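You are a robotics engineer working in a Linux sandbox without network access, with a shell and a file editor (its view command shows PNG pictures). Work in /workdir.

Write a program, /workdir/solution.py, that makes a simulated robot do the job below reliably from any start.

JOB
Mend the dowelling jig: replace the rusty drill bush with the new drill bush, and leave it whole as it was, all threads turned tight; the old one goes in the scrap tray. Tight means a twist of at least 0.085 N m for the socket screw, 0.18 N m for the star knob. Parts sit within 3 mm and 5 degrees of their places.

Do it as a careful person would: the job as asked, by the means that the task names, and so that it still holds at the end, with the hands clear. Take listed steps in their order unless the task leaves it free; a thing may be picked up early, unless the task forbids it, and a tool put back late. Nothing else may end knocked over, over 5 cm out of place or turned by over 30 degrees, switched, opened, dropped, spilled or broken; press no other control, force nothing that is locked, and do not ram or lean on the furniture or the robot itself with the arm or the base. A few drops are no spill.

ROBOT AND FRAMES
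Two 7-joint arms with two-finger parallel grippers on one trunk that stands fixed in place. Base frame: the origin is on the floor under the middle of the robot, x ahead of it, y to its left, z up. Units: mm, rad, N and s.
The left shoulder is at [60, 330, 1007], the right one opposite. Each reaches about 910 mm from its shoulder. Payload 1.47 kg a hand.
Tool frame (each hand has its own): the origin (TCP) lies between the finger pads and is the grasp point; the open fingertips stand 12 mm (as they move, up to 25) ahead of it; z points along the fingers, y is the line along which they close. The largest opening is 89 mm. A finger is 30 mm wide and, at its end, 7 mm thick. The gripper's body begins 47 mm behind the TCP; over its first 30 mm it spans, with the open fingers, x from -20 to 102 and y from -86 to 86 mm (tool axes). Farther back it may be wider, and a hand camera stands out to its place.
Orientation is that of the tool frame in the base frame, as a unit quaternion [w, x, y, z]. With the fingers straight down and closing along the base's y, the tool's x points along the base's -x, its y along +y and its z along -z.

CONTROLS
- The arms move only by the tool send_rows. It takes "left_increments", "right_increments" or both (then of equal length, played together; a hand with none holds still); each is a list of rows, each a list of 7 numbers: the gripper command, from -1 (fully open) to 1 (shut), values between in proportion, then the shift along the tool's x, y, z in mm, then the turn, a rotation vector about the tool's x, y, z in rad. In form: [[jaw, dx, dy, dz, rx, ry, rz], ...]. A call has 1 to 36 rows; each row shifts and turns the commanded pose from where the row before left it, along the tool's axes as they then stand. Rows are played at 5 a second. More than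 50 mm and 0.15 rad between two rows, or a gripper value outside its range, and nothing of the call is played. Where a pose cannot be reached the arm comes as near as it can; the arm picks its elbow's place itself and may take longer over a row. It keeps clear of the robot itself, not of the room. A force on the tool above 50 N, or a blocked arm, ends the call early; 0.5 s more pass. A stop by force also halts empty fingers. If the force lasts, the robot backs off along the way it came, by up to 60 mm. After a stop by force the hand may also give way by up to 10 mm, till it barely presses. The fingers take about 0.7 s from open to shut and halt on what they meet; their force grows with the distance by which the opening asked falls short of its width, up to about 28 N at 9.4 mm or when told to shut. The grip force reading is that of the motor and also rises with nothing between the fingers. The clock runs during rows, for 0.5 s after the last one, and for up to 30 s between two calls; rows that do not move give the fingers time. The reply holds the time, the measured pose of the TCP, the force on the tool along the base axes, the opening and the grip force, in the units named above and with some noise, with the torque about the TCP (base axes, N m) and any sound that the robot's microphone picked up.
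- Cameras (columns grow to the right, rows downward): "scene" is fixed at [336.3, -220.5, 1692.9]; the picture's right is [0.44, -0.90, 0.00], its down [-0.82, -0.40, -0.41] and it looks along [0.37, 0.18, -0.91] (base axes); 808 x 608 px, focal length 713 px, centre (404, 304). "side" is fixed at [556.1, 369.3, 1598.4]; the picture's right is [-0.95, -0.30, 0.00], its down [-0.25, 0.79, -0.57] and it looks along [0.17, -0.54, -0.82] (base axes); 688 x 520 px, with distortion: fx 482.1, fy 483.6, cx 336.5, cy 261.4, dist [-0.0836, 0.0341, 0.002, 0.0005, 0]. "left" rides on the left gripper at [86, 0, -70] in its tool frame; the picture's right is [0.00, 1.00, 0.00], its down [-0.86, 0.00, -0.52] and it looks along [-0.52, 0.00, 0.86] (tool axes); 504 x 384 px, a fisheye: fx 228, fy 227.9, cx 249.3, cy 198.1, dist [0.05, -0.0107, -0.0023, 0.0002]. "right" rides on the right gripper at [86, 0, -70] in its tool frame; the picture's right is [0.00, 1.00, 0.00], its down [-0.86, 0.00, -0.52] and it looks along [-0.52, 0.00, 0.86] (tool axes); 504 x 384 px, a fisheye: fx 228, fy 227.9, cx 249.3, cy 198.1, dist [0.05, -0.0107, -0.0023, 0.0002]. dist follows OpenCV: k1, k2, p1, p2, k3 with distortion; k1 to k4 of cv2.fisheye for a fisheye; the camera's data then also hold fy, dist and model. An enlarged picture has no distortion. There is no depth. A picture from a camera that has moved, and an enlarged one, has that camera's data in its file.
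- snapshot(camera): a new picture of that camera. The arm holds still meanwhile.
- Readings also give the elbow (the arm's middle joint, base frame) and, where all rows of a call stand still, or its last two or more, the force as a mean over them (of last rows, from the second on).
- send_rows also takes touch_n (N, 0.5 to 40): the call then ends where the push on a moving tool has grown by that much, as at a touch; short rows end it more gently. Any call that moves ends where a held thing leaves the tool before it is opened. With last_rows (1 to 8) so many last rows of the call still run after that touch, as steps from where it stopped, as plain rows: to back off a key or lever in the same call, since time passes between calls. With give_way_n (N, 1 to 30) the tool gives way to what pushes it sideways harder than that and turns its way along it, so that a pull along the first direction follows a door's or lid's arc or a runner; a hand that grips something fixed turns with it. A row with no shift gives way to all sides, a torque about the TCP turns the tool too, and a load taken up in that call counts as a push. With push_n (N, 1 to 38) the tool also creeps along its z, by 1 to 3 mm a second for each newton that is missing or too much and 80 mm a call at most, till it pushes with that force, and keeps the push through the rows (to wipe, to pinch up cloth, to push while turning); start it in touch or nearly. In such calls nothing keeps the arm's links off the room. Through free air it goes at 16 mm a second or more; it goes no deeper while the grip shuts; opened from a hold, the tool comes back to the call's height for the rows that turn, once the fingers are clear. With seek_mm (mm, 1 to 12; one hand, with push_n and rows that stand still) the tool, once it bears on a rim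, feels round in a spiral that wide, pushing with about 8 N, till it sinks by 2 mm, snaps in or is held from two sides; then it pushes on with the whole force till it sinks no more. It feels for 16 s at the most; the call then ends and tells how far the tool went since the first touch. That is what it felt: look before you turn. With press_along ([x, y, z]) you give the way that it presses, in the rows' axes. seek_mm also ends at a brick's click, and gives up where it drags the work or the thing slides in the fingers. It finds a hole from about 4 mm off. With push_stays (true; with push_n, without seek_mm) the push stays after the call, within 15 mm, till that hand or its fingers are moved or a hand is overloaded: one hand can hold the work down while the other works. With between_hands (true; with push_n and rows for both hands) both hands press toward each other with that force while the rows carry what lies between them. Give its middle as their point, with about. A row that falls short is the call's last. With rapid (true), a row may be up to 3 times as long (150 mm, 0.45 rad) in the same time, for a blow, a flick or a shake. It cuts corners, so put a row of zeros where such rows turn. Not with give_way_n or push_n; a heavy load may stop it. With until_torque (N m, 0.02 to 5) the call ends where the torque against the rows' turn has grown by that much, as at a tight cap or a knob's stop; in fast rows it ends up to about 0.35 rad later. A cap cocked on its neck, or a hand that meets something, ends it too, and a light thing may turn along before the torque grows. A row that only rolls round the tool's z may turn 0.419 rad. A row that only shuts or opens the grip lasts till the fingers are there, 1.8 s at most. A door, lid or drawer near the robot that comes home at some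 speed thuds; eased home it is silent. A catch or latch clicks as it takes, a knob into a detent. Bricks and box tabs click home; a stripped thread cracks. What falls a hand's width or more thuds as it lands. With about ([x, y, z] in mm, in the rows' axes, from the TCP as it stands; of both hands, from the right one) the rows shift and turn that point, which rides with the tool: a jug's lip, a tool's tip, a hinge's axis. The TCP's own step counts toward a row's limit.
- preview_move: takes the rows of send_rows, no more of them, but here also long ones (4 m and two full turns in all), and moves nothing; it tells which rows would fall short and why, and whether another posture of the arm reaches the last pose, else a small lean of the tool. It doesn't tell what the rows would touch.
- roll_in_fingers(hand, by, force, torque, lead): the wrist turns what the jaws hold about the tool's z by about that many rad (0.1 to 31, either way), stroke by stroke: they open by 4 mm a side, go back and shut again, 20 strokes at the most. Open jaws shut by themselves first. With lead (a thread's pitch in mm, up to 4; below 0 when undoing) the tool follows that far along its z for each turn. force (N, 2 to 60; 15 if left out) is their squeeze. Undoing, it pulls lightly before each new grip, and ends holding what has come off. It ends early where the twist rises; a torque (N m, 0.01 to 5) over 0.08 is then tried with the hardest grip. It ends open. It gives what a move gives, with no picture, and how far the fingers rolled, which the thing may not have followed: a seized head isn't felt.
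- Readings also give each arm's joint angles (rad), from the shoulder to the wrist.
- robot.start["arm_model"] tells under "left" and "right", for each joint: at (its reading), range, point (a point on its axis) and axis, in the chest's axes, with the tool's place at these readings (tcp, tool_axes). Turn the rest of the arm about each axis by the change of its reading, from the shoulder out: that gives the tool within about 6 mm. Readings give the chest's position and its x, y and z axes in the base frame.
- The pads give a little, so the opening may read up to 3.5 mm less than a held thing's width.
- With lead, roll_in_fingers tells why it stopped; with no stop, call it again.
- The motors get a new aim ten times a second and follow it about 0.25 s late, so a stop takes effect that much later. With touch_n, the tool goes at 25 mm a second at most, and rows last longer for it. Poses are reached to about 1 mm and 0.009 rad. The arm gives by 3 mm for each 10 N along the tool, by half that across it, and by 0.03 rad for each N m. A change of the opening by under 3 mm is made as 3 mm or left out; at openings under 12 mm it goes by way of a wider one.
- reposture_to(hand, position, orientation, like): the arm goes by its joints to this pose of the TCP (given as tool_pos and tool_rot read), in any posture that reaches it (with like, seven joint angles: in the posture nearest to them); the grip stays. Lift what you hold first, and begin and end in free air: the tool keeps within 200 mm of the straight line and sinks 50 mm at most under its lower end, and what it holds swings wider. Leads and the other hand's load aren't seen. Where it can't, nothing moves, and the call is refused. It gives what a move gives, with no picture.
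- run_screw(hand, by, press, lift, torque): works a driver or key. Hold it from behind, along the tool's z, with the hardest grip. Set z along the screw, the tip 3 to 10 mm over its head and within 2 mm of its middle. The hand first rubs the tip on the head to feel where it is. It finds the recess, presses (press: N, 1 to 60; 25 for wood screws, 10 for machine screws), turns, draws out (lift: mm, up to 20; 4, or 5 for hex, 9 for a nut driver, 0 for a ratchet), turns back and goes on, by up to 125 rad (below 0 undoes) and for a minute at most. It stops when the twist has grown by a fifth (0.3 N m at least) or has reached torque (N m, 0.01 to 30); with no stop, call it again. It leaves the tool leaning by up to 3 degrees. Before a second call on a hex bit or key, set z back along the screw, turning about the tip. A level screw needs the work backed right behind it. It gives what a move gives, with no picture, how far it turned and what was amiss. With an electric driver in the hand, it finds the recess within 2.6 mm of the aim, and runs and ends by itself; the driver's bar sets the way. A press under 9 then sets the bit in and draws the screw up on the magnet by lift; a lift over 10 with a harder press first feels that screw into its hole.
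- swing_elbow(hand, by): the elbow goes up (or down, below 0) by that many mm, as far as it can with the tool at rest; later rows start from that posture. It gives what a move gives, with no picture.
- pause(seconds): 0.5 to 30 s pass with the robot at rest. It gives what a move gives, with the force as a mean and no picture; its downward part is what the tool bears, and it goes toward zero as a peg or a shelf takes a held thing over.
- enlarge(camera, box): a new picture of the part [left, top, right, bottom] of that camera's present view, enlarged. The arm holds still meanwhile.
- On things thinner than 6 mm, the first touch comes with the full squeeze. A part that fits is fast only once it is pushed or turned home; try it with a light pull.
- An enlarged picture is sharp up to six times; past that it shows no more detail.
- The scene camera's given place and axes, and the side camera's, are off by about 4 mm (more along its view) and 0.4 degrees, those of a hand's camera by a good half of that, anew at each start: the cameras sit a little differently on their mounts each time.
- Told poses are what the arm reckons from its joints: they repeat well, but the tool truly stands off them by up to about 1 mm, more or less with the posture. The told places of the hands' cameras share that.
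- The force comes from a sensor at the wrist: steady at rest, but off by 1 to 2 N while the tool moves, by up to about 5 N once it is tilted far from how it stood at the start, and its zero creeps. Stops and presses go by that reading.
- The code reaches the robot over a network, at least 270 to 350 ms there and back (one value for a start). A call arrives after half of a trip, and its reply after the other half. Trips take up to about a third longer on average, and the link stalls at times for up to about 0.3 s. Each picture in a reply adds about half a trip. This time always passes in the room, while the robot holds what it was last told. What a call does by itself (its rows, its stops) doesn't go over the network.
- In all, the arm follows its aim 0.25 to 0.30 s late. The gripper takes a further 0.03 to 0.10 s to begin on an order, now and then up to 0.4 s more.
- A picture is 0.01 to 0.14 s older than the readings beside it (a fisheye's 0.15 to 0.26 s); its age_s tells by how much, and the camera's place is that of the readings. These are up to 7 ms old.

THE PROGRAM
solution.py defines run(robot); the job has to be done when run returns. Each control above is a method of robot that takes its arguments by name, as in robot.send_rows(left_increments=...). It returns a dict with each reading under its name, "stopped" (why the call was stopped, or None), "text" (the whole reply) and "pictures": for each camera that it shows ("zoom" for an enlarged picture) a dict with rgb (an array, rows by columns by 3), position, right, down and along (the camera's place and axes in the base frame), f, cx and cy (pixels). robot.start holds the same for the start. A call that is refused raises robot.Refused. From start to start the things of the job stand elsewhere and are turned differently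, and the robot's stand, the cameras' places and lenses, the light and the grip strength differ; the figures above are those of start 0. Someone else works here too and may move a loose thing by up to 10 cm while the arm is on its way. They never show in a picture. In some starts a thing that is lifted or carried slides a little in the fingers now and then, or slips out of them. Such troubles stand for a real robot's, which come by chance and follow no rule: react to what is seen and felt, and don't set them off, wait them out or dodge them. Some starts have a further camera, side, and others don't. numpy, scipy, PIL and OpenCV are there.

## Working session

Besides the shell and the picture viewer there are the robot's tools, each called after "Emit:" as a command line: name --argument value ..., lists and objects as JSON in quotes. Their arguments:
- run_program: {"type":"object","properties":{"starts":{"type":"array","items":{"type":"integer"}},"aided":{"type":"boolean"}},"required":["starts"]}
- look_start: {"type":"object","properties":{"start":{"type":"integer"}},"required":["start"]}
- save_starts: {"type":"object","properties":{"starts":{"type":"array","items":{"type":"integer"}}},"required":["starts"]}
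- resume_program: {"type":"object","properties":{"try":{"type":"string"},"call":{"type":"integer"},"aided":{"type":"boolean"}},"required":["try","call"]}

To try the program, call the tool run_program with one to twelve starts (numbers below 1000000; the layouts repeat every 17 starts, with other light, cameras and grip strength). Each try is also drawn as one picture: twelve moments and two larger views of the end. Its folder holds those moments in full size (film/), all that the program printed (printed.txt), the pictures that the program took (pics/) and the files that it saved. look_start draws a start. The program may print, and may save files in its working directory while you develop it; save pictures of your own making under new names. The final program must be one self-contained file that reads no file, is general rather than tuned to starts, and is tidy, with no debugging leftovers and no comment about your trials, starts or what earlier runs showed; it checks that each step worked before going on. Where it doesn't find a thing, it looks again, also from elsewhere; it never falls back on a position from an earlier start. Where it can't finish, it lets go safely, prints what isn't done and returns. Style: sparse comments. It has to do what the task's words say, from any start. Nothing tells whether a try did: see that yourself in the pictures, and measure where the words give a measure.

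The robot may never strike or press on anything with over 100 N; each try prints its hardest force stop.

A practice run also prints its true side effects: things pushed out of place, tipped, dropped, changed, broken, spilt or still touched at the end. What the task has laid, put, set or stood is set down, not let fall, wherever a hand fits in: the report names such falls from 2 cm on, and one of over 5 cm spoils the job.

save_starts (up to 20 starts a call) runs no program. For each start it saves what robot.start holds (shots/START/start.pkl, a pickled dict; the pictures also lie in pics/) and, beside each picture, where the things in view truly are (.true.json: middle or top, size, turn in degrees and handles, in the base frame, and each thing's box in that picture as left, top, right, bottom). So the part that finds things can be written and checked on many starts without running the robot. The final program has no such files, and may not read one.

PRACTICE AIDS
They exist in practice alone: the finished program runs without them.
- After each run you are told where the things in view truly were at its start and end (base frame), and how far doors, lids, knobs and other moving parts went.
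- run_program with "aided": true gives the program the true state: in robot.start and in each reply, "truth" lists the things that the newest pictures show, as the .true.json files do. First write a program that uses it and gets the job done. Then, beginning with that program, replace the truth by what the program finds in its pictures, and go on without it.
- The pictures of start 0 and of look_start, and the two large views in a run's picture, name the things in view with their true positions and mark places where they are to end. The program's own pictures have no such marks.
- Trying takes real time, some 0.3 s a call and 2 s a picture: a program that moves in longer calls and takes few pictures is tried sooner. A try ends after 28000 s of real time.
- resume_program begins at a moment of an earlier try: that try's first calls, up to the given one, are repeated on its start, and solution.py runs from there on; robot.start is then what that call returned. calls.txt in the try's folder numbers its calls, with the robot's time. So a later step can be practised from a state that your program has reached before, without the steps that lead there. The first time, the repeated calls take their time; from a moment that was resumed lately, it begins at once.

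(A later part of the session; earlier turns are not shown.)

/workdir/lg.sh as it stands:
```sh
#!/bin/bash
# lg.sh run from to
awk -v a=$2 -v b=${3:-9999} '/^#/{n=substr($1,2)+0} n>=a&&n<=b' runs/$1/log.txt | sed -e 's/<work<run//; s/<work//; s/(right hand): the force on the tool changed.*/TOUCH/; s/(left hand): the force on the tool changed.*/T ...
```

```bash
cd /workdir && W=200 ./lg.sh 026_start4 392 480
```

```text
#392 960s r roll<snug x3 p[ 617.9 -169.9 819.5] tilt0.4 r -2.05 w8.4 F[ 0.5 -1.2 0.2] Tz0.06 
 twist 0.038 load [-0.1 -0.2 0.1]
#393 961s r release<snug x1 p[ 617.7 -170.2 819.6] tilt0.3 r -2.05 w14.9 F[ 0.6 -0.8 0.2] Tz0.02 
#394 962s r move<withdraw<snug x2 p[ 618.2 -169.9 836.1] tilt0.4 r -2.05 w14.9 F[ 0.7 -0.9 -0.2] Tz0.01 
>>> tighten the first screw
 plan hex key right w20 at [ 636. -399. 862.] slope 0 roll 1.45 -> [ 636. -399. 862.] slope 0 roll 1.45 0.0s
#395 970s r travel<go<approach<approach x33 p[ 636.6 -398.9 905.6] tilt0.3 r 1.45 w59.7 F[ 0.5 -0.9 0. ] Tz0.01 
#396 enlarge right [188, 140, 317, 269] measure<see<approach
 match[57] hex key 1.00 moved 1.4 c[ 634.1 -398.2 810. ] yaw 89.7 tilt 1.8 | err [ 0.1 0.8 -0. ] ty -90.0 tilt 2
#397 972s r move<approach<approach<take x1 p[ 632. -399. 895.3] tilt2.0 r 1.46 w39.7 F[ 0.7 -1.3 0.2] Tz0.03 
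 settled [-0.5 0.54 -0.37] 
#398 975s r feel<approach<approach<take x9 {'touch_n': 4.0} p[ 631.8 -398.4 861.1] tilt1.8 r 1.45 w39.7 F[ 0.5 -0.9 0.4] Tz0.03 
#399 976s r shut<take<take_key<socket x1 p[ 631.9 -398.3 861.6] tilt1.9 r 1.45 w20.0 F[ 0.6 -0.8 0.6] Tz0.02 
#400 977s r move<take<take_key<socket x1 p[ 634.5 -397.8 861.8] tilt0.2 r 1.45 w20.0 F[ 0. -1.9 0.3] Tz0.02 
#401 979s r draw_out<take<take_key<socket x3 {'touch_n': 5} p[ 635.3 -397. 873.1] tilt0.2 r 1.45 w20.0 F[-0.1 -0.8 -0.4] Tz0.01 
#402 980s r draw_out<take<take_key<socket x3 {'touch_n': 5} p[ 635.2 -397.6 884.4] tilt0.1 r 1.45 w20.0 F[ 0.2 -0.5 -0.2] Tz0.01 
#403 982s r draw_out<take<take_key<socket x3 {'touch_n': 5} p[ 634.9 -397.2 895.3] tilt0.0 r 1.45 w20.0 F[ 0.5 -0.7 -1. ] Tz0.02 
#404 983s r draw_out<take<take_key<socket x3 {'touch_n': 5} p[ 635.1 -397.4 906.7] tilt0.2 r 1.45 w20.0 F[ 0.3 -0.8 -0.6] Tz0.01 
#405 986s r travel<go<aim<socket x32 {'touch_n': 8} p[ 637.7 -387. 907.5] tilt1.8 r 1.26 w20.5 F[ 0.3 -0.4 -0.3] Tz0.01 row 5 TOUCH
>>> the right arm did not get there (row 5 TOUCH
#406 987s r draw_out<recover<make_safe x3 {'touch_n': 5} p[ 637.8 -388.1 910. ] tilt2.1 r 1.27 w20.5 F[ 0.3 -0.7 -0.5] Tz0.01 
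#407 enlarge right [226, 157, 277, 207] inspect_key<inspect<recover
 inspect[58] hex key 0.65 off [ 8.12 1.9 107.33] moved [ 7.94 1.71 -0.34] turn [-1. 4.5 -0. ] c[ 637. -393.3 858.5] yaw 102.3 tilt 6.7 | err [-0. 0.7 8.5] ty -77.0 tilt 8 tip 0.76
#408 990s r travel<go<aim<insert x3 {'touch_n': 8} p[ 635.9 -374.9 916.6] tilt4.9 r 1.45 w20.0 F[ 0.3 -0.8 -0.6] Tz0.03 
#409 enlarge right [219, 91, 290, 162] measure<see<aim
 match[59] key block 1.00 moved 2.1 c[ 634.7 -400.6 771.5] yaw 0.1 tilt 0.0
#410 enlarge right [228, 149, 279, 200] inspect_key<inspect<aim
 inspect[60] hex key 0.81 off [ 13.56 1.8 106.76] moved [ 5.44 -0.1 -0.58] turn [ 0. 3.1 -0.1] c[ 636.2 -376.8 865.3] yaw 89.9 tilt 3.0 | err [-0.8 -2.8 9.3] ty -90.0 tilt 1 tip 1.00
#411 993s r travel<aim<insert<seat x2 {'touch_n': 8} p[ 634.9 -400.4 910.2] tilt8.1 r 1.38 w20.0 F[0.4 1.5 2.5] Tz0.03 
#412 994s r settle<aim<insert<seat x1 p[ 634.4 -402.8 910.2] tilt7.9 r 1.38 w20.0 F[0.4 0.7 2.7] Tz0.03 
#413 995s r settle<aim<insert<seat x1 p[ 634.6 -402.5 910.1] tilt7.7 r 1.38 w20.0 F[-0.7 -0.3 3.9] Tz0.03 
#414 996s r settle<aim<insert<seat x1 p[ 635. -401.6 910.3] tilt7.3 r 1.38 w20.0 F[-0.1 -1.8 0.8] Tz0.02 
 settled [-0.09 0.94 -0.1 ] 
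#415 998s r feel<aim<insert<seat x2 {'touch_n': 4.0} p[ 635.1 -401. 909.6] tilt7.6 r 1.38 w20.0 F[ 0. -1.1 2.4] Tz0.03 row 2 TOUCH
>>> the hex key met something over its place
#416 enlarge right [228, 144, 279, 195] inspect_key<inspect<recover
 inspect[61] hex key 0.73 off [ 13.46 1.54 106.78] moved [-0.1 -0.26 0.02] turn [ 0.1 -0.1 -0. ] c[ 635.1 -400.3 858.1] yaw 90.2 tilt 0.1 | err [-0.9 -3.3 8.1] ty -89.0 tilt 1 tip 0.90
#417 1001s r travel<go<aim<insert x1 {'touch_n': 8} p[ 634.9 -376. 915.5] tilt7.9 r 1.42 w20.0 F[ 0.3 -0.9 -0.3] Tz0.02 
#418 enlarge right [217, 82, 291, 155] measure<see<aim
 match[62] key block 1.00 moved 0.3 c[ 635. -400.4 771.5] yaw 0.0 tilt 0.0
#419 enlarge right [228, 144, 278, 195] inspect_key<inspect<aim
 inspect[63] hex key 0.81 off [ 13.52 1.42 106.77] moved [ 0.06 -0.12 -0.01] turn [ 0.1 0. -0. ] c[ 635. -375.3 864. ] yaw 90.1 tilt 0.3 | err [-0. -3.3 9. ] ty -89.0 tilt 2 tip 1.00
#420 1004s r travel<aim<insert<seat x1 {'touch_n': 8} p[ 634.7 -400.5 910.2] tilt8.0 r 1.39 w20.0 F[-0.4 1. 1.6] Tz0.03 
#421 1005s r settle<aim<insert<seat x1 p[ 634.7 -401. 910.2] tilt7.1 r 1.38 w20.0 F[ 0.3 -0.4 0.1] Tz0.03 
#422 1006s r settle<aim<insert<seat x1 p[ 634.9 -401.5 910.1] tilt7.6 r 1.38 w20.0 F[ 0.4 -0.9 0.1] Tz0.03 
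 settled [-0.18 0.45 0.1 ] 
#423 1008s r feel<aim<insert<seat x2 {'touch_n': 4.0} p[ 635. -401.4 910. ] tilt8.1 r 1.38 w20.0 F[ 0.3 -0.9 -0.3] Tz0.02 row 2 TOUCH
>>> the hex key met something over its place
#424 enlarge right [228, 144, 278, 195] inspect_key<inspect<recover
 inspect[64] hex key 0.83 off [ 13.53 1.29 106.77] moved [ 0. -0.13 0. ] turn [ 0.1 0. -0. ] c[ 634.8 -400.5 858.8] yaw 89.9 tilt 0.4 | err [-0.2 -2.5 8.8] ty -90.0 tilt 2 tip 0.92
#425 1011s r travel<go<aim<insert x1 {'touch_n': 8} p[ 635.1 -376.5 916.5] tilt7.3 r 1.43 w20.0 F[ 0.4 -0.9 -0.6] Tz0.03 
#426 enlarge right [217, 84, 289, 156] measure<see<aim
 match[65] key block 1.00 moved 0.4 c[ 634.7 -400.7 771.5] yaw 0.0 tilt 0.0
#427 enlarge right [228, 144, 278, 195] inspect_key<inspect<aim
 inspect[66] hex key 0.75 off [ 13.54 1.19 106.77] moved [ 0.02 -0.1 -0. ] turn [ 0.1 0. -0. ] c[ 634.8 -376.2 864.3] yaw 89.9 tilt 0.4 | err [-0.2 -3.2 8.3] ty -90.0 tilt 1 tip 1.00
#428 1014s r travel<aim<insert<seat x1 {'touch_n': 8} p[ 635.1 -401.6 910.1] tilt7.5 r 1.39 w20.0 F[ 0.1 -1. 0.9] Tz0.03 
#429 1015s r settle<aim<insert<seat x1 p[ 635. -401.4 910.1] tilt7.5 r 1.39 w20.0 F[ 0.3 -1.3 1. ] Tz0.03 
#430 1016s r settle<aim<insert<seat x1 p[ 633.6 -400.7 910.3] tilt7.5 r 1.39 w20.0 F[ 0.8 -0.9 0.5] Tz0.03 
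 settled [ 0.45 -0.39 -0.2 ] 
#431 1018s r feel<aim<insert<seat x2 {'touch_n': 4.0} p[ 633.6 -400.9 910.1] tilt7.6 r 1.39 w20.0 F[ 0.4 -0.8 -0.3] Tz0.03 row 2 TOUCH
>>> the hex key met something over its place
#432 1019s r feel<unload<make_safe x36 {'touch_n': 4.0} p[ 633.8 -400.7 909.9] tilt7.6 r 1.39 w20.0 F[ 0.6 -0.8 -0.4] Tz0.03 row 2 TOUCH
#433 1020s r release<let_go<unload<make_safe x1 p[ 633.7 -400.7 910.1] tilt7.6 r 1.39 w40.0 F[ 0.5 -0.9 0.2] Tz0.03 
#434 1022s r move<withdraw<let_go<unload x4 p[ 632.8 -407.4 954.7] tilt7.6 r 1.37 w40.0 F[ 0.4 -0.9 -0.1] Tz0.03 
 confirm hex key near c[ 634.1 -400.1 858.3] yaw 90.0 tilt 0.3 | err [ -0.9 -27.1 2.3] ty -90.0 tilt 1
#435 1026s r travel<go<confirm<find x12 p[ 634.7 -399.6 959.5] tilt0.2 r -0.00 w88.3 F[ 0.4 -0.7 0. ] Tz0.01 
#436 enlarge right [144, 37, 355, 248] confirm<find<find
#437 1037s r travel<go<confirm<find x15 p[ 633.1 -399.9 959.9] tilt0.2 r 2.00 w88.3 F[ 0.6 -1. 0.5] Tz0.01 
#438 enlarge right [131, 35, 366, 270] confirm<find<find
#439 1055s r travel<go<confirm<find x30 p[ 633.7 -399.8 960.2] tilt0.2 r -2.01 w88.3 F[ 0.7 -0.9 0.4] Tz0.01 
#440 enlarge right [135, 37, 368, 270] confirm<find<find
 confirm[69] hex key False views 3 seated False c[ 634.1 -400.1 858.3] yaw 90.0 tilt 0.3 | err [-69.9 249.9 108.3] ty -169.0 tilt 90 35.5s
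#441 1077s r travel<park<leave<search x17 p[ 579.2 -540.7 979.6] tilt0.3 r 0.00 w88.3 F[ 0.4 -0.3 0.3] Tz0.01 
#442 enlarge scene [0, 0, 808, 608] locate_board<follow_board<search
#443 enlarge scene [425, 319, 713, 608] search<search<find
#444 1084s r travel<go<search<search x6 p[ 634.1 -399.6 979.3] tilt0.3 r -0.00 w88.3 F[ 0.5 -0.4 0.3] Tz0.0 
#445 enlarge right [139, 26, 341, 228] search<search<find
 scan[72] hex key 0.21 c[ 472.6 -371.4 783. ] yaw 89.7 tilt 118.6 | err [-231.4 278.6 33. ] ty -169.0 tilt 90 3.6s
 scan[72] hex key 0.20 c[ 526.3 -331. 778.2] yaw 90.1 tilt 61.4 | err [-177.7 319. 28.2] ty -169.0 tilt 90 3.6s
 scan[72] hex key 0.19 c[ 512.9 -418.3 778.2] yaw 152.9 tilt 61.4 | err [-191.1 231.7 28.2] ty -169.0 tilt 90 3.6s
#446 1090s r travel<park<leave<search x6 p[ 580.1 -540.5 979.9] tilt0.2 r -0.01 w88.3 F[ 0.5 -0.7 0. ] Tz0.01 
#447 enlarge side [239, 348, 391, 499] search<search<find
#448 1095s r travel<go<search<search x17 p[ 634.3 -400.9 977.4] tilt0.3 r 2.00 w88.3 F[ 0.3 -0.4 0.1] Tz0.01 
#449 enlarge right [124, 0, 367, 243] search<search<find
 scan[74] hex key 0.22 c[ 462.8 -374.8 767.1] yaw 90.7 tilt 74.0 | err [-241.2 275.2 17.1] ty -169.0 tilt 90 2.3s
 scan[74] hex key 0.20 c[ 472.5 -385.4 778.2] yaw 90.8 tilt 61.4 | err [-231.5 264.6 28.2] ty -169.0 tilt 90 2.3s
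#450 1105s r travel<go<search<search x30 p[ 634.6 -400.4 978.3] tilt0.2 r -2.00 w88.3 F[ 0.8 -0.5 0.3] Tz0.01 
#451 enlarge right [147, 12, 370, 234] search<search<find
#452 1110s r travel<park<leave<search x17 p[ 580.8 -540. 980.5] tilt0.3 r 0.00 w88.8 F[ 0.8 -0.5 0.3] Tz0.01 
#453 enlarge scene [499, 299, 808, 608] search<search<find
 scan[76] hex key 0.32 c[ 711. -595.4 794.5] yaw 39.1 tilt 135.8 | err [ 7. 54.6 44.5] ty -169.0 tilt 90 8.0s
 scan[76] hex key 0.30 c[ 686.4 -576.6 778.2] yaw -114.1 tilt 61.4 | err [-17.6 73.4 28.2] ty -169.0 tilt 90 8.0s
 scan[76] hex key 0.29 c[ 691.8 -557.3 783. ] yaw -0.3 tilt 118.6 | err [-12.2 92.7 33. ] ty -169.0 tilt 90 8.0s
#454 enlarge scene [255, 271, 531, 547] search<search<find
#455 enlarge scene [501, 190, 755, 444] search<search<find
#456 enlarge scene [332, 269, 670, 608] search<search<find
#457 enlarge scene [477, 277, 808, 608] search<search<find
#458 1122s r travel<go<search<search x4 p[ 634.1 -629.8 979. ] tilt0.2 r -0.01 w88.8 F[ 0.8 -0.5 0.4] Tz0.01 
#459 enlarge right [124, 0, 362, 238] search<search<find
 scan[81] hex key 0.87 c[ 704.9 -655.1 767.1] yaw -168.5 tilt 74.0 | err [ 0.9 -5.1 17.1] ty -169.0 tilt 90 11.0s
 scan[81] hex key 0.78 c[ 703.9 -650.8 750. ] yaw -168.6 tilt 90.0 | err [-0.1 -0.8 -0. ] ty -169.0 tilt 90 11.0s
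 scan[81] hex key 0.33 c[ 695.1 -613.6 747.2] yaw -71.8 tilt 86.0 | err [-8.9 36.4 -2.8] ty -169.0 tilt 90 11.0s
 confirm hex key near c[ 704.9 -655.1 767.1] yaw -168.5 tilt 74.0 | err [ 0.9 -5.1 17.1] ty -169.0 tilt 90
#460 1135s r travel<go<confirm<search x4 p[ 677.7 -603. 898.5] tilt0.2 r 0.00 w88.3 F[ 0.8 -0.7 0.6] Tz0.0 
#461 enlarge right [116, 4, 381, 269] confirm<search<search
 adopt hex key 0.88 c[ 702.4 -650.3 747.2] yaw -169.5 tilt 86.0 | err [-1.6 -0.3 -2.8] ty -169.0 tilt 90
 confirm[82] hex key True views 1 seated False c[ 702.4 -650.3 747.2] yaw -169.5 tilt 86.0 | err [-1.6 -0.3 -2.8] ty -169.0 tilt 90 5.9s
 plan hex key NONE 0.0s
 plan hex key NONE 0.0s
 plan hex key right w76 at [ 694. -604. 761.] slope 6 roll 1.01 -> [ 627. -299. 770.] slope 6 roll 0.14 0.1s
#462 1145s r travel<go<approach<approach x9 p[ 694.6 -603.6 869.5] tilt5.6 r 1.01 w88.3 F[ 0.8 -0.7 0.5] Tz-0.01 
#463 enlarge right [179, 54, 326, 201] measure<see<approach
 match[83] hex key 0.80 moved 1.8 c[ 703.2 -650.5 747.2] yaw -168.5 tilt 86.0 | err [-0.8 -0.5 -2.8] ty -169.0 tilt 90
#464 1148s r move<approach<approach<take x4 p[ 693.1 -602.3 789.2] tilt5.9 r 1.00 w88.8 F[ 0.7 -0.7 0.9] Tz-0.01 
 settled [0.17 0.85 0.87] 
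#465 1150s r feel<approach<approach<take x8 {'touch_n': 4.0} p[ 693.8 -604.7 760.5] tilt6.0 r 0.99 w88.3 F[ 0.6 -0.3 0.8] Tz0.0 
#466 1152s r shut<take<shift<bring x1 p[ 693.9 -604.7 761.1] tilt6.0 r 0.99 w75.9 F[ 0.5 -0.4 0.9] Tz0.0 
#467 1168s r travel<go<put<shift x18 {'touch_n': 8} p[ 627.6 -298.4 776.7] tilt6.0 r 0.14 w75.9 F[ 0.9 -0.5 0. ] Tz0.02 
#468 1170s r feel<put<shift<bring x6 {'touch_n': 3} p[ 628. -298.4 773.5] tilt6.0 r 0.14 w75.9 F[ 0.9 -0.5 0.5] Tz0.0 row 4 TOUCH
#469 1171s r release<let_go<put<shift x1 p[ 628. -298.4 773.5] tilt6.0 r 0.14 w88.0 F[ 0.8 -0.4 0.6] Tz0.01 
#470 1173s r move<withdraw<let_go<put x3 p[ 623.3 -297.9 810.4] tilt6.0 r 0.14 w88.0 F[ 0.8 -0.3 0.3] Tz0.01 
 plan hex key NONE 0.1s
 plan hex key NONE 0.0s
 plan hex key right w76 at [ 630. -299. 770.] slope 4 roll 0.13 -> [ 639. -299. 770.] slope 4 roll 0.13 0.1s
#471 1175s r travel<go<approach<approach x3 p[ 629.2 -298.6 868.8] tilt3.8 r 0.13 w88.0 F[ 0.8 -0.5 0.4] Tz0.01 
#472 enlarge right [170, 28, 331, 189] measure<see<approach
 match[84] hex key 0.73 moved 0.8 c[ 673.9 -301.9 756.2] yaw -94.3 tilt 86.0 | err [-1.1 0.1 -2.8] ty -94.0 tilt 90
#473 1178s r move<approach<approach<take x4 p[ 631.3 -299. 797.6] tilt3.9 r 0.13 w88.0 F[ 0.9 -0.4 0.7] Tz0.01 
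 settled [-0.47 0.33 0.7 ] 
#474 1180s r feel<approach<approach<take x7 {'touch_n': 4.0} p[ 628.7 -299.2 770.3] tilt4.2 r 0.13 w88.0 F[ 0.9 -0.2 0.7] Tz0.01 
#475 1182s r shut<take<shift<bring x1 p[ 628.6 -298.9 770.7] tilt4.2 r 0.12 w75.9 F[ 0.3 -0.2 2.4] Tz0.0 
#476 1184s r travel<go<put<shift x3 {'touch_n': 8} p[ 638.9 -299.6 778.3] tilt4.4 r 0.13 w75.9 F[ 0.6 -0.3 -0.1] Tz0.01 
#477 1185s r feel<put<shift<bring x2 {'touch_n': 3} p[ 639.7 -299.1 774. ] tilt4.4 r 0.13 w75.9 F[ 0.8 -0.3 0. ] Tz0.01 
>>> INJECT slip hex key
#478 1186s r feel<put<shift<bring x2 p[ 639.5 -299.4 774.5] tilt4.2 r 0.13 w85.3 F[ 0.9 -0.3 0.6] Tz0.01 
>>> the hex key left the fingers
#479 1187s r release<recover<make_safe x1 p[ 639.5 -299.4 774.4] tilt4.2 r 0.13 w85.3 F[ 0.9 -0.3 0.7] Tz0.0 
#480 1189s r move<recover<make_safe x5 p[ 638.8 -299.6 814.6] tilt4.2 r 0.13 w85.3 F[ 0.8 -0.3 0.7] Tz0.01 
 confirm hex key near c[ 684.7 -303.1 760. ] yaw -94.7 tilt 86.0 | err [ 9.7 -1.1 1. ] ty -94.0 tilt 90
```

```bash
cd /workdir && W=200 ./lg.sh 026_start11 430 490 | grep -v "^#.*travel" | head -90; W=200 ./lg.sh 026_start7 276 312 | grep -v "^#.*travel"
```

```text
#430 1064s r move<take<take_key<socket x1 p[ 635.6 -297.8 862.4] tilt0.3 r -1.50 w20.1 F[ 0.1 0.4 -0.4] Tz0.0 
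#431 1065s r draw_out<take<take_key<socket x3 {'touch_n': 5} p[ 635.7 -298.1 873.3] tilt0.3 r -1.50 w20.1 F[ 0.3 0.3 -0.9] Tz0.0 
#432 1067s r draw_out<take<take_key<socket x3 {'touch_n': 5} p[ 636. -298.4 884.9] tilt0.3 r -1.50 w20.1 F[ 0.1 0.2 -1. ] Tz0.0 
#433 1068s r draw_out<take<take_key<socket x3 {'touch_n': 5} p[ 636.2 -297.9 895.2] tilt0.3 r -1.50 w20.1 F[ 0. 0.3 -0.8] Tz-0.01 
#434 1070s r draw_out<take<take_key<socket x3 {'touch_n': 5} p[ 635.5 -298.1 906.7] tilt0.3 r -1.50 w20.1 F[ 0.4 0.2 -0.4] Tz0.0 
#436 enlarge right [143, 92, 293, 243] measure<see<aim
 match[59] jig 0.93 moved 0.6 c[614.2 31.9 782.5] yaw -85.0 tilt 0.0 | err [-0.8 1.9 0.5] ty -85.0 tilt 0
#437 enlarge right [221, 159, 272, 209] inspect_key<inspect<aim
 inspect[60] hex key 0.87 off [ -0.86 -0.35 108.12] moved [-0.25 -0.33 -0. ] turn [ 0.2 -0.1 -0. ] c[618.7 74.7 875. ] yaw 147.2 tilt 0.3 | err [-0.3 1.7 -0. ] ty -33.0 tilt 1 tip 0.93
>>> INJECT slip hex key
>>> the hex key left the fingers
 confirm hex key near c[605.8 83.6 865.2] yaw 147.0 tilt 0.2 | err [-13.2 10.6 -9.8] ty -33.0 tilt 1
#442 enlarge left [134, 36, 364, 265] confirm<find<find
#444 enlarge left [144, 36, 356, 248] confirm<find<find
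#446 enlarge left [144, 43, 355, 254] confirm<find<find
 confirm[63] hex key False views 3 seated False c[605.8 83.6 865.2] yaw 147.0 tilt 0.2 | err [-66.2 130.6 83.2] ty 115.0 tilt 90 34.5s
#448 enlarge scene [102, 0, 784, 608] locate_board<follow_board<search
#449 enlarge scene [251, 282, 472, 503] search<search<find
 scan[65] hex key 0.63 c[671.7 -46.7 767.1] yaw -72.1 tilt 74.0 6.5s
 scan[65] hex key 0.41 c[652.5 -18.6 756.2] yaw 14.5 tilt 86.0 6.5s
 scan[65] hex key 0.37 c[692. -79.2 771.6] yaw -160.9 tilt 104.3 6.5s
 confirm hex key near c[671.7 -46.7 767.1] yaw -72.1 tilt 74.0
#451 enlarge right [121, 30, 375, 284] confirm<search<search
#453 enlarge right [123, 31, 374, 283] confirm<search<search
#455 enlarge right [119, 28, 375, 284] confirm<search<search
 confirm[68] hex key False views 3 seated False c[605.8 83.6 865.2] yaw 147.0 tilt 0.2 | err [-66.2 130.6 83.2] ty 115.0 tilt 90 33.5s
#458 enlarge left [125, 2, 358, 234] search<search<find
 scan[69] hex key 0.60 c[675.9 -52.1 759. ] yaw -64.9 tilt 90.0 | err [ 3.9 -5.1 -23. ] ty 115.0 tilt 90 10.9s
 scan[69] hex key 0.29 c[461.2 -89.6 750. ] yaw 178.8 tilt 90.0 | err [-210.8 -42.6 -32. ] ty 115.0 tilt 90 10.9s
 scan[69] hex key 0.29 c[475.9 -34.5 778.2] yaw 68.4 tilt 61.4 | err [-196.1 12.5 -3.8] ty 115.0 tilt 90 10.9s
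 confirm hex key near c[675.9 -52.1 759. ] yaw -64.9 tilt 90.0 | err [ 3.9 -5.1 -23. ] ty 115.0 tilt 90
#461 enlarge right [122, 28, 377, 282] confirm<search<search
#463 enlarge right [122, 32, 374, 284] confirm<search<search
#465 enlarge right [118, 29, 375, 285] confirm<search<search
 confirm[72] hex key False views 3 seated False c[605.8 83.6 865.2] yaw 147.0 tilt 0.2 | err [-66.2 130.6 83.2] ty 115.0 tilt 90 36.5s
#467 enlarge side [261, 299, 451, 489] search<search<find
 scan[73] hex key 0.61 c[679.2 -56.3 759. ] yaw -73.3 tilt 90.0 6.1s
 scan[73] hex key 0.57 c[644.3 -33.1 794.5] yaw 27.5 tilt 135.8 6.1s
 confirm hex key near c[679.2 -56.3 759. ] yaw -73.3 tilt 90.0
#469 enlarge right [123, 30, 376, 283] confirm<search<search
#471 enlarge right [122, 31, 373, 283] confirm<search<search
#473 enlarge right [117, 29, 373, 285] confirm<search<search
 confirm[76] hex key False views 3 seated False c[605.8 83.6 865.2] yaw 147.0 tilt 0.2 | err [-66.2 130.6 83.2] ty 115.0 tilt 90 31.9s
 confirm hex key near c[644.3 -33.1 794.5] yaw 27.5 tilt 135.8 | err [-27.7 13.9 12.5] ty 115.0 tilt 90
#475 enlarge right [122, 29, 375, 282] confirm<search<search
#477 enlarge right [121, 32, 372, 283] confirm<search<search
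#479 enlarge right [118, 28, 375, 285] confirm<search<search
 confirm[79] hex key False views 3 seated False c[605.8 83.6 865.2] yaw 147.0 tilt 0.2 | err [-66.2 130.6 83.2] ty 115.0 tilt 90 36.0s
#482 enlarge left [127, 0, 374, 247] search<search<find
 scan[80] hex key 0.63 c[673.7 -53.4 767.1] yaw -72.5 tilt 74.0 | err [ 1.7 -6.4 -14.9] ty 115.0 tilt 90 2.9s
 confirm hex key near c[673.7 -53.4 767.1] yaw -72.5 tilt 74.0 | err [ 1.7 -6.4 -14.9] ty 115.0 tilt 90
#485 enlarge right [123, 32, 374, 284] confirm<search<search
#487 enlarge right [120, 31, 373, 284] confirm<search<search
#489 enlarge right [117, 27, 375, 285] confirm<search<search
 adopt hex key 0.53 c[671.7 -44. 777.7] yaw -70.4 tilt 85.0 | err [-0.3 3. -4.3] ty 115.0 tilt 90
 confirm[83] hex key True views 3 seated False c[671.7 -44. 777.7] yaw -70.4 tilt 85.0 | err [-0.3 3. -4.3] ty 115.0 tilt 90 29.6s
 plan hex key NONE 0.0s
 plan hex key NONE 0.0s
 plan hex key NONE 0.1s
 plan hex key NONE 0.1s
 plan hex key NONE 0.1s
 plan hex key NONE 0.1s
 plan hex key NONE 0.1s
 plan hex key NONE 0.1s
 plan hex key NONE 0.1s
 plan hex key NONE 0.1s
>>> there is no way to take the hex key
 plan hex key NONE 0.0s
 plan hex key NONE 0.0s
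 plan hex key NONE 0.1s
 plan hex key NONE 0.1s
 plan hex key NONE 0.1s
 plan hex key NONE 0.1s
 plan hex key NONE 0.1s
 plan hex key NONE 0.1s
 plan hex key NONE 0.1s
 plan hex key NONE 0.1s
>>> there is no way to take the hex key
 plan hex key NONE 0.0s
 plan hex key NONE 0.0s
 plan hex key NONE 0.1s
 plan hex key NONE 0.1s
 plan hex key NONE 0.1s
 plan hex key NONE 0.1s
 plan hex key NONE 0.1s
 plan hex key NONE 0.1s
 plan hex key NONE 0.1s
 plan hex key NONE 0.1s
>>> there is no way to take the hex key
 plan hex key NONE 0.0s
#276 enlarge right [164, 81, 333, 249] measure<see<approach
 match[43] keeper plate 0.90 moved 0.1 c[ 718. -148.3 758.5] yaw -134.8 tilt 0.0 | err [0. 0.7 0.5] ty -135.0 tilt 0
#277 716s r move<approach<approach<take x4 p[ 717.9 -148.8 803.3] tilt0.1 r -0.53 w63.6 F[ 0.3 0.2 -0.1] Tz0.0 
 settled [0.11 0.54 0.7 ] 
#278 719s r feel<approach<approach<take x8 {'touch_n': 4.0} p[ 718.7 -148. 774. ] tilt0.3 r -0.52 w63.6 F[ 0.4 0.4 -0.4] Tz-0.01 
#279 721s r shut<take<bring<install x1 p[ 718.5 -147.8 774.1] tilt0.2 r -0.52 w51.9 F[0. 0.3 0.1] Tz0.0 
>>> INJECT slip keeper plate
>>> the keeper plate left the fingers
#282 730s r release<recover<make_safe x1 p[671.4 -86.6 847.5] tilt0.2 r -1.37 w60.3 F[ 0.4 0.4 -0.3] Tz-0.02 
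#283 731s r move<recover<make_safe x5 p[671.4 -86.5 887.9] tilt0.2 r -1.37 w60.3 F[ 0.5 -0.1 -0.4] Tz-0.01 
 confirm keeper plate near c[671.6 -87.2 831.9] yaw -79.6 tilt 0.1 | err [-46.4 61.8 73.9] ty -135.0 tilt 0
#285 enlarge right [137, 47, 362, 272] confirm<find<find
#287 enlarge right [141, 71, 353, 283] confirm<find<find
#289 enlarge right [146, 64, 357, 274] confirm<find<find
 confirm[46] keeper plate False views 3 seated False c[671.6 -87.2 831.9] yaw -79.6 tilt 0.1 | err [-5.4 5.8 43.9] ty -83.0 tilt 25 21.1s
#291 enlarge scene [42, 0, 787, 608] locate_board<follow_board<search
#292 enlarge scene [264, 240, 489, 465] search<search<find
 scan[48] keeper plate 0.47 c[673.8 -92.9 788.5] yaw -91.4 tilt 0.0 | err [-3.2 0.1 0.5] ty -83.0 tilt 25 5.6s
 scan[48] keeper plate 0.34 c[642.8 -13.7 792.5] yaw -75.5 tilt 0.0 | err [-34.2 79.3 4.5] ty -83.0 tilt 25 5.6s
 scan[48] keeper plate 0.25 c[ 527.3 -218.5 749.5] yaw 90.3 tilt 0.0 | err [-149.7 -125.5 -38.5] ty -83.0 tilt 25 5.6s
 confirm keeper plate near c[673.8 -92.9 788.5] yaw -91.4 tilt 0.0 | err [-3.2 0.1 0.5] ty -83.0 tilt 25
#294 enlarge right [150, 63, 346, 259] confirm<search<search
#296 enlarge right [151, 65, 342, 257] confirm<search<search
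#298 enlarge right [149, 60, 346, 258] confirm<search<search
 confirm[51] keeper plate False views 3 seated False c[671.6 -87.2 831.9] yaw -79.6 tilt 0.1 | err [-5.4 5.8 43.9] ty -83.0 tilt 25 20.4s
#300 enlarge right [142, 8, 371, 237] search<search<find
 scan[52] keeper plate 0.38 c[ 527.8 -201.8 749.5] yaw -89.7 tilt 0.0 | err [-149.2 -108.8 -38.5] ty -83.0 tilt 25 6.3s
 scan[52] keeper plate 0.35 c[524.7 -87.1 749.5] yaw -86.3 tilt 0.0 | err [-152.3 5.9 -38.5] ty -83.0 tilt 25 6.3s
 scan[52] keeper plate 0.35 c[ 527.6 -142.3 749.5] yaw -90.0 tilt 0.0 | err [-149.4 -49.3 -38.5] ty -83.0 tilt 25 6.3s
#302 enlarge side [234, 226, 405, 397] search<search<find
 scan[53] keeper plate 0.27 c[ 687.1 -189.6 758.5] yaw 83.1 tilt 0.0 | err [ 10.1 -96.6 -29.5] ty -83.0 tilt 25 7.4s
 scan[53] keeper plate 0.24 c[ 681.1 -167.3 758.5] yaw -97.0 tilt 0.0 | err [ 4.1 -74.3 -29.5] ty -83.0 tilt 25 7.4s
 scan[53] keeper plate 0.20 c[ 646.7 -144.7 758.5] yaw 27.6 tilt 0.0 | err [-30.3 -51.7 -29.5] ty -83.0 tilt 25 7.4s
#304 enlarge right [141, 28, 343, 231] search<search<find
 scan[54] keeper plate 0.56 c[676.6 -93.2 788.5] yaw -82.5 tilt 0.0 | err [-0.4 -0.2 0.5] ty -83.0 tilt 25 6.6s
 scan[54] keeper plate 0.38 c[658. -43.6 792.5] yaw -72.6 tilt 0.0 | err [-19. 49.4 4.5] ty -83.0 tilt 25 6.6s
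 scan[54] keeper plate 0.30 c[651.6 -12.1 792.5] yaw -69.4 tilt 0.0 | err [-25.4 80.9 4.5] ty -83.0 tilt 25 6.6s
 confirm keeper plate near c[676.6 -93.2 788.5] yaw -82.5 tilt 0.0 | err [-0.4 -0.2 0.5] ty -83.0 tilt 25
#306 enlarge right [153, 63, 347, 258] confirm<search<search
#308 enlarge right [151, 66, 343, 257] confirm<search<search
#310 enlarge right [150, 60, 349, 258] confirm<search<search
 confirm[57] keeper plate False views 3 seated False c[671.6 -87.2 831.9] yaw -79.6 tilt 0.1 | err [-5.4 5.8 43.9] ty -83.0 tilt 25 20.8s
#312 enlarge right [124, 0, 372, 248] search<search<find
 scan[58] keeper plate 0.58 c[646.5 -15.4 792.5] yaw -75.1 tilt 0.0 | err [-30.5 77.6 4.5] ty -83.0 tilt 25 8.3s
 scan[58] keeper plate 0.44 c[523.6 18.1 749.5] yaw -89.6 tilt 0.0 | err [-153.4 111.1 -38.5] ty -83.0 tilt 25 8.3s
 scan[58] keeper plate 0.43 c[639.1 13.5 788.5] yaw -75.3 tilt 0.0 | err [-37.9 106.5 0.5] ty -83.0 tilt 25 8.3s
 confirm keeper plate near c[646.5 -15.4 792.5] yaw -75.1 tilt 0.0 | err [-30.5 77.6 4.5] ty -83.0 tilt 25
```

View /workdir/runs/026_start7/film.png

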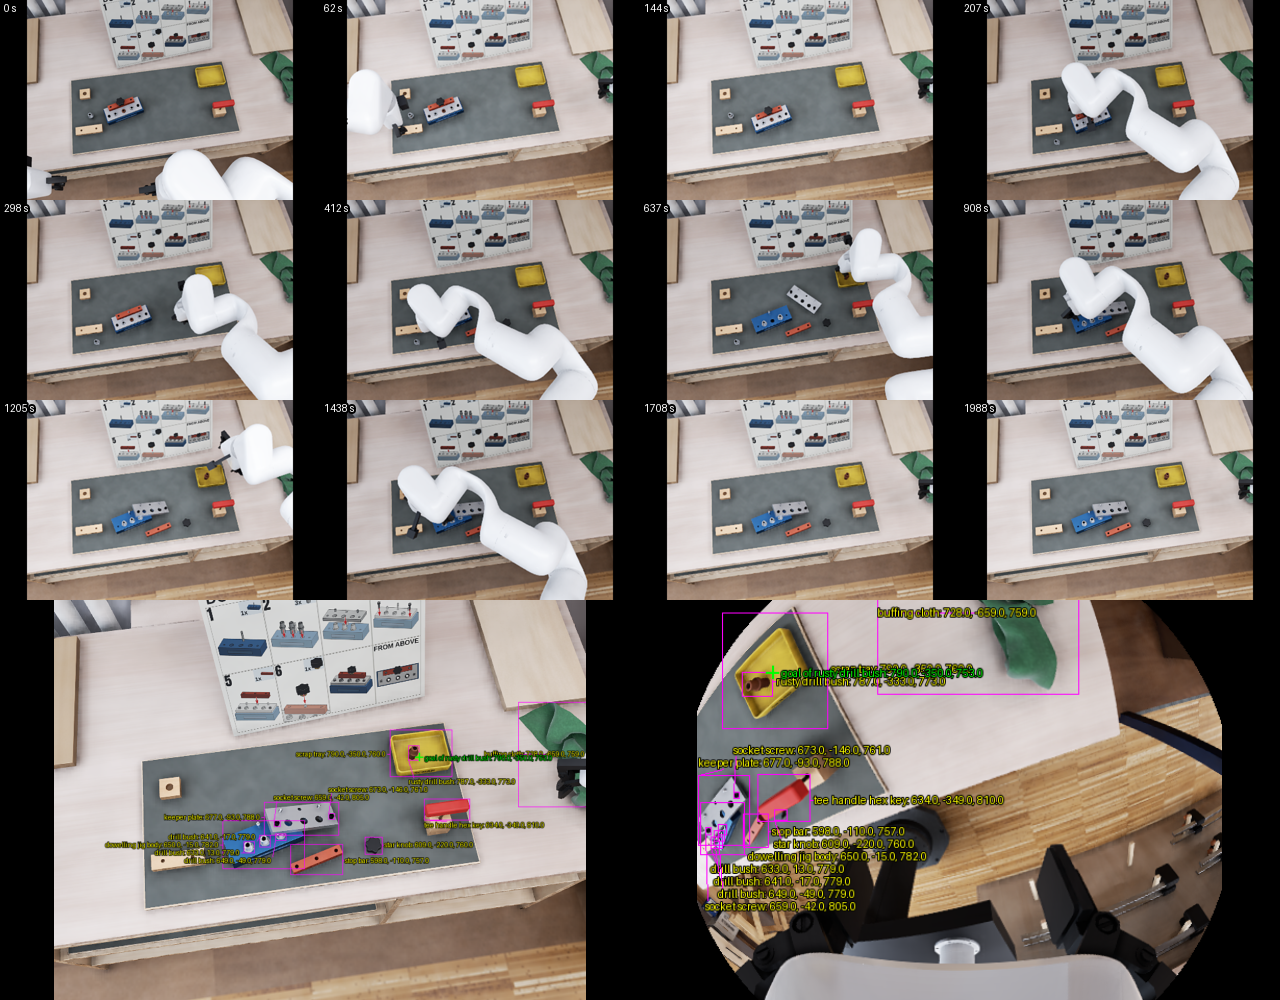

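```bash
cd /workdir && W=170 ./lg.sh 026_start0 378 448 | grep -v "^#.*travel\|enlarge" | cut -c1-160 | head -120
```

```text
#378 921s r draw_out<take<take_key<socket x3 {'touch_n': 5} p[ 635.2 -351.4 884.1] tilt0.3 r 1.54 w20.1 F[ 0.5 -0.8 -1. ] Tz0.0 
#379 923s r draw_out<take<take_key<socket x3 {'touch_n': 5} p[ 635. -351. 895.1] tilt0.2 r 1.54 w20.1 F[ 0.7 -0.8 -0.9] Tz-0.01 
>>> INJECT slip hex key
#380 924s r draw_out<take<take_key<socket x2 p[ 635. -351. 895.1] tilt0.3 r 1.54 w28.8 F[ 0.7 -0.8 -0.5] Tz0.0 
>>> the hex key left the fingers
 confirm hex key near c[ 634.6 -351.8 844.1] yaw 89.8 tilt 0.5 | err [ 0.6 -2.8 34.1] ty -90.0 tilt 2
 adopt hex key 0.98 c[ 637.6 -349.8 809.4] yaw 89.1 tilt 4.0 | err [ 2.6 -0.8 -0.6] ty -91.0 tilt 0
 confirm[41] hex key True views 2 seated True c[ 637.6 -349.8 809.4] yaw 89.1 tilt 4.0 | err [ 2.6 -0.8 -0.6] ty -91.0 tilt 0 17.6s
 plan hex key right w76 at [ 634. -350. 866.] slope 4 roll -0.02 -> [ 634. -350. 866.] slope 4 roll -0.02 0.0s
 match[42] hex key 0.96 moved 0.7 c[ 637.6 -349.5 809.4] yaw 88.7 tilt 4.2 | err [ 2.6 -0.5 -0.6] ty -91.0 tilt 0
#387 956s r move<approach<approach<take x1 p[ 631. -350.4 894.7] tilt4.2 r -0.02 w88.3 F[ 0.5 -1.1 -0.2] Tz0.02 
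 settled [ 0.43 0.37 -0.53] 
#388 958s r feel<approach<approach<take x8 {'touch_n': 4.0} p[ 633.8 -349.5 865.3] tilt4.1 r -0.02 w88.3 F[ 1.1 -0.8 -0.1] Tz0.01 
#389 960s r shut<take<take_key<socket x1 p[ 634. -349.9 865.8] tilt4.2 r -0.01 w76.3 F[ 1. -1.1 0. ] Tz0.02 
#390 961s r move<take<take_key<socket x1 p[ 640.5 -348.8 865.9] tilt0.2 r -0.01 w76.3 F[-3.5 -0.7 1.8] Tz0.01 
#391 963s r draw_out<take<take_key<socket x3 {'touch_n': 5} p[ 640.3 -348.9 866. ] tilt0.3 r -0.01 w76.3 F[-3.4 -0.9 -0.4] Tz0.01 row 3 TOUCH
#392 964s r draw_out<take<take_key<socket x3 p[ 640.5 -349.1 866. ] tilt0.3 r -0.01 w76.3 F[-4.6 -0.4 -0.4] Tz0.01 
#393 965s r draw_out<take<take_key<socket x3 {'touch_n': 5} p[ 640.1 -349.1 866.3] tilt0.5 r -0.01 w76.3 F[-1.5 -0.9 -0.1] Tz0.0 row 3 TOUCH
#394 967s r draw_out<take<take_key<socket x3 p[ 640.1 -349.1 866.4] tilt0.5 r -0.01 w76.3 F[-0.4 -1.2 0.2] Tz0.02 
#395 968s r draw_out<take<take_key<socket x3 {'touch_n': 5} p[ 640.1 -349.3 866.9] tilt0.5 r -0.01 w76.3 F[ 0.5 -0.7 -0.2] Tz0.01 row 3 TOUCH
#396 970s r draw_out<take<take_key<socket x3 p[ 640. -349.2 866.7] tilt0.5 r -0.01 w76.3 F[ 1. -0.9 0.5] Tz0.01 
#397 971s r draw_out<take<take_key<socket x3 {'touch_n': 5} p[ 640.1 -349.1 877.4] tilt0.5 r -0.01 w76.3 F[ 0.9 -0.9 -0.8] Tz0.0 
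#398 973s r draw_out<take<take_key<socket x3 {'touch_n': 5} p[ 640.1 -349.2 888.9] tilt0.4 r -0.01 w76.3 F[ 0.9 -1.1 -1.3] Tz0.0 
#399 974s r draw_out<take<take_key<socket x3 {'touch_n': 5} p[ 640.5 -349.4 900.1] tilt0.5 r -0.01 w76.3 F[ 0.8 -1. -1.1] Tz0.0 
#400 976s r draw_out<take<take_key<socket x3 {'touch_n': 5} p[ 640.4 -349.5 910.3] tilt0.5 r -0.01 w76.3 F[ 0.4 -0.8 -0.9] Tz-0.01 
 match[43] jig 0.60 moved 2.1 c[ 635.2 -108. 782.5] yaw -45.4 tilt 0.0 | err [0.2 1. 0.5] ty -44.0 tilt 0
 inspect[44] hex key 0.99 off [ -7.51 1.19 112.27] moved [-7.14 0.91 -0.25] turn [-0.5 -4. 0. ] c[ 669.3 -125.4 879.3] yaw -2.2 tilt 3.8 | err [ 0.3 0.6 -0.7] t
#405 991s r settle<aim<socket<crack x1 p[ 667.7 -148.9 924.4] tilt4.2 r 1.97 w76.0 F[ 0.7 -1.2 -0.9] Tz-0.01 
#406 992s r settle<aim<socket<crack x1 p[ 667.1 -147.9 925.2] tilt4.2 r 1.97 w76.0 F[ 1. -1.1 -0.5] Tz-0.01 
 settled [ 0.49 -0.16 -0. ] 
#407 993s r feel<aim<socket<crack x1 {'touch_n': 4.0} p[ 668.1 -149.6 924.2] tilt3.7 r 1.96 w76.0 F[ 0.9 -1.2 -0.5] Tz-0.01 
 refine[45] socket screw True 0.97 moved [1.63 1.26 0. ] c[ 668.3 -155.8 791.1] yaw -45.2 tilt 2.2 | err [-0.7 -0.8 0.1] ty -77.0 tilt 0
#409 994s r settle<hover<socket<crack x1 p[ 664.9 -154.4 919.9] tilt3.7 r 1.96 w76.0 F[ 0.6 -0.9 -0.5] Tz-0.01 
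 twist 0.000 load [-0.3 0.3 0. ] depth -3.24 miss [-0.78 4.01]
 settled [-0.04 -0.48 -0.58] steady
#411 997s r touch<socket<crack<free_screws x10 {'touch_n': 2} p[ 665.1 -154.6 916.3] tilt3.7 r 1.96 w76.0 F[ 0.6 -0.9 -0.1] Tz0.0 row 6 TOUCH
 twist 0.010 load [0. 0. 0.4] depth 0.36 miss [-0.99 3.98]
#412 998s r socket<crack<free_screws<remove_plate x2 p[ 665.3 -154.6 919.4] tilt3.7 r 1.96 w76.0 F[ 0.9 -1.1 -1. ] Tz0.0 
 inspect[46] hex key 1.00 off [ -7.22 1.31 111.93] moved [0.27 0.13 0.02] turn [-0.1 0.2 -0. ] c[ 664.9 -154.7 863.1] yaw -4.3 tilt 0.3 | err [-0.1 0.3 0.1] ty 
#414 1000s r settle<hover<enter<socket x1 p[ 668.8 -155.3 919. ] tilt3.7 r 1.95 w76.0 F[ 0.9 -1.1 -0.8] Tz0.0 
 twist -0.000 load [0. 0. 0.2] depth -2.70 miss [-0.12 0.35]
#416 1002s r settle<hover<enter<socket x1 p[ 669.2 -156.1 918.8] tilt3.7 r 1.95 w76.0 F[ 1.1 -1.3 -0.8] Tz-0.01 
 twist -0.010 load [ 0.2 -0.2 0.2] depth -2.50 miss [ 0.63 -0.11]
#418 1003s r settle<hover<enter<socket x1 p[ 668.6 -155.1 919.7] tilt3.7 r 1.95 w76.0 F[ 1. -1.1 -0.8] Tz0.0 
 twist -0.000 load [0.1 0. 0.2] depth -3.40 miss [-0.26 0.56]
 settled [ 0.54 -0.52 -0.9 ] 
#419 1006s r touch<enter<socket<crack x10 {'touch_n': 2} p[ 669.2 -155. 915. ] tilt3.7 r 1.95 w76.0 F[ 1.1 -1. 0.1] Tz0.0 row 8 TOUCH
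 twist -0.000 load [0.1 0.1 0.9] depth 1.30 miss [-0.55 -0.16]
#420 1008s r roll<enter<socket<crack x13 {'push_n': 4, 'until_torque': 0.04} p[ 668.8 -154.6 912.5] tilt3.8 r 1.34 w76.0 F[ 1.7 -0.4 0.3] Tz0.0 row 9 (right han
 twist 0.000 load [0.7 0.7 1.1] depth 3.80 miss [-0.77 -0.86]
#421 1010s r roll<enter<socket<crack x4 {'push_n': 4} p[ 669. -154.7 912.4] tilt3.8 r 1.48 w76.0 F[ 0.7 -1.2 3.1] Tz0.01 
 twist 0.010 load [-0.3 -0.1 3.9] depth 3.90 miss [-0.75 -0.91]
#422 1012s r press<enter<socket<crack x5 {'push_n': 6} p[ 669.1 -154.7 912.4] tilt3.7 r 1.48 w76.0 F[ 0.4 -1. 5.1] Tz0.0 
 twist -0.000 load [-0.6 0.1 5.9] depth 3.90 miss [-0.77 -0.7 ]
#423 1019s r roll<crack<free_screws<remove_plate x34 p[ 670. -156.2 912. ] tilt3.7 r -1.56 w76.0 F[ 2.1 -3.2 7. ] Tz-0.24 
 twist -0.240 load [ 1.1 -2.1 7.8] depth 4.30 miss [-1.45 0.72]
#424 1021s r press<leave<crack<free_screws x5 {'push_n': 1} p[ 669.5 -156.3 912. ] tilt3.8 r -1.57 w76.0 F[ 3.2 -2.4 1.7] Tz-0.22 
 twist -0.220 load [ 2.2 -1.3 2.5] depth 4.30 miss [-1.29 0.4 ]
#425 1022s r roll<leave<crack<free_screws x2 p[ 669.5 -156.5 912.1] tilt3.8 r -1.43 w76.0 F[ 4.7 -1.7 -0.6] Tz0.01 
 twist 0.010 load [ 3.7 -0.6 0.2] depth 4.20 miss [-1.38 0.51]
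#426 1023s r give_way<leave<crack<free_screws x1 p[ 670.1 -156.3 912.1] tilt3.9 r -1.43 w76.0 F[ 2.5 -2.7 -1.6] Tz0.0 
 twist -0.002 load [ 1.5 -1.6 -0.8] depth 4.20 miss [-1.22 0.51]
#427 1025s r leave<crack<free_screws<remove_plate x9 {'touch_n': 3} p[ 669.9 -155.8 913.2] tilt3.7 r -1.43 w76.0 F[ 0.7 -2.2 -0.6] Tz0.01 row 4 TOUCH
 twist 0.009 load [-0.3 -1.1 0.2] depth 3.09 miss [-1.23 -0. ]
#428 1026s r roll<leave<crack<free_screws x1 p[ 669.8 -155.7 913.1] tilt3.6 r -1.48 w76.0 F[-0.2 -2.1 0.2] Tz0.01 
 twist 0.010 load [-1.2 -1. 1. ] depth 3.20 miss [-1.28 0.2 ]
#429 1027s r give_way<leave<crack<free_screws x1 p[ 669.8 -155.9 913. ] tilt3.7 r -1.48 w76.0 F[ 0.4 -1.9 -0.8] Tz0.0 
 twist -0.001 load [-0.6 -0.8 0. ] depth 3.30 miss [-1.18 0.2 ]
#430 1029s r leave<crack<free_screws<remove_plate x8 {'touch_n': 3} p[ 669.7 -155.8 913.2] tilt3.7 r -1.48 w76.0 F[ 0.8 -1. -0.7] Tz0.01 row 5 TOUCH
 twist 0.010 load [-0.2 0.1 0.1] depth 3.10 miss [-0.91 0.28]
#431 1030s r roll<leave<crack<free_screws x2 p[ 669.9 -156.2 913.9] tilt3.9 r -1.38 w76.0 F[ 1. -1.2 -1.1] Tz0.0 
 twist 0.000 load [ 0. -0.1 -0.3] depth 2.40 miss [-0.83 0.31]
#432 1031s r give_way<leave<crack<free_screws x1 p[ 670. -156.3 913.6] tilt3.9 r -1.38 w76.0 F[ 1. -1.2 -1.1] Tz0.01 
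 twist 0.010 load [ 0. -0.1 -0.3] depth 2.70 miss [-0.95 0.41]
#433 1033s r leave<crack<free_screws<remove_plate x8 {'touch_n': 3} p[ 670. -155.6 918.8] tilt3.9 r -1.38 w76.0 F[ 0.4 -0.8 -1.3] Tz0.0 
 twist -0.001 load [-0.6 0.3 -0.5] depth -2.50 miss [0.09 0.34]
 match[47] key block 1.00 moved 0.8 c[ 635.3 -350.4 771.5] yaw 0.0 tilt 0.0
 inspect[48] hex key 1.00 off [ -8.46 1.05 111.84] moved [-1.23 -0.26 -0.09] turn [ 0.1 -0.7 0. ] c[ 610. -349.1 864.9] yaw 90.2 tilt 0.5 | err [-1. -0.1 -1.1] 
 settled [ 0.26 0.44 -0. ] 
#438 1048s r feel<aim<insert<seat x2 {'touch_n': 4.0} p[ 634.6 -350.1 908.4] tilt4.6 r -0.04 w76.0 F[ 0.4 -1.1 -1.2] Tz0.03 
 settled [ 0.21 -0.31 0.65] steady
#440 1053s r insert<seat<return_key<free_screws x19 {'touch_n': 8} p[ 634.9 -349.9 865.5] tilt4.5 r -0.04 w76.0 F[-0.8 -1.2 3.3] Tz0.02 
#441 1055s r release<let_go<seat<return_key x1 p[ 634.7 -349.9 865.4] tilt4.6 r -0.04 w88.0 F[ 0.5 -1.2 -0.4] Tz0.02 
#442 1056s r move<withdraw<let_go<seat x3 p[ 631.6 -350.4 900.5] tilt4.6 r -0.04 w88.0 F[ 0.6 -1.3 -0.3] Tz0.02 
 match[49] hex key 0.99 moved 5.4 c[ 635.4 -349.7 809.8] yaw 89.6 tilt 5.3 | err [ 2.4 0.3 -0.2] ty -90.0 tilt 3
 plan socket screw right w10 at [ 674. -159. 825.] slope 2 roll 1.07 -> [ 674. -159. 825.] slope 2 roll 1.07 0.0s
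 match[50] jig 0.13 moved 9.6 c[ 626.8 -112.5 782.5] yaw -38.4 tilt 0.0 | err [-59.2 99.5 0.5] ty 118.0 tilt 0
 match[51] jig 0.16 moved 29.5 c[ 660.7 -122.9 782.5] yaw -63.0 tilt 0.0 | err [-25.3 89.1 0.5] ty 118.0 tilt 0
>>> the jig is not where it was
>>> Not done: take the keeper plate off, tell the rusty bush, scrap the rusty bush, fit the new bush, fit the keeper plate, run the screws down, level the plate
sag -0.20000000000004547 cpu 129.507864164
```

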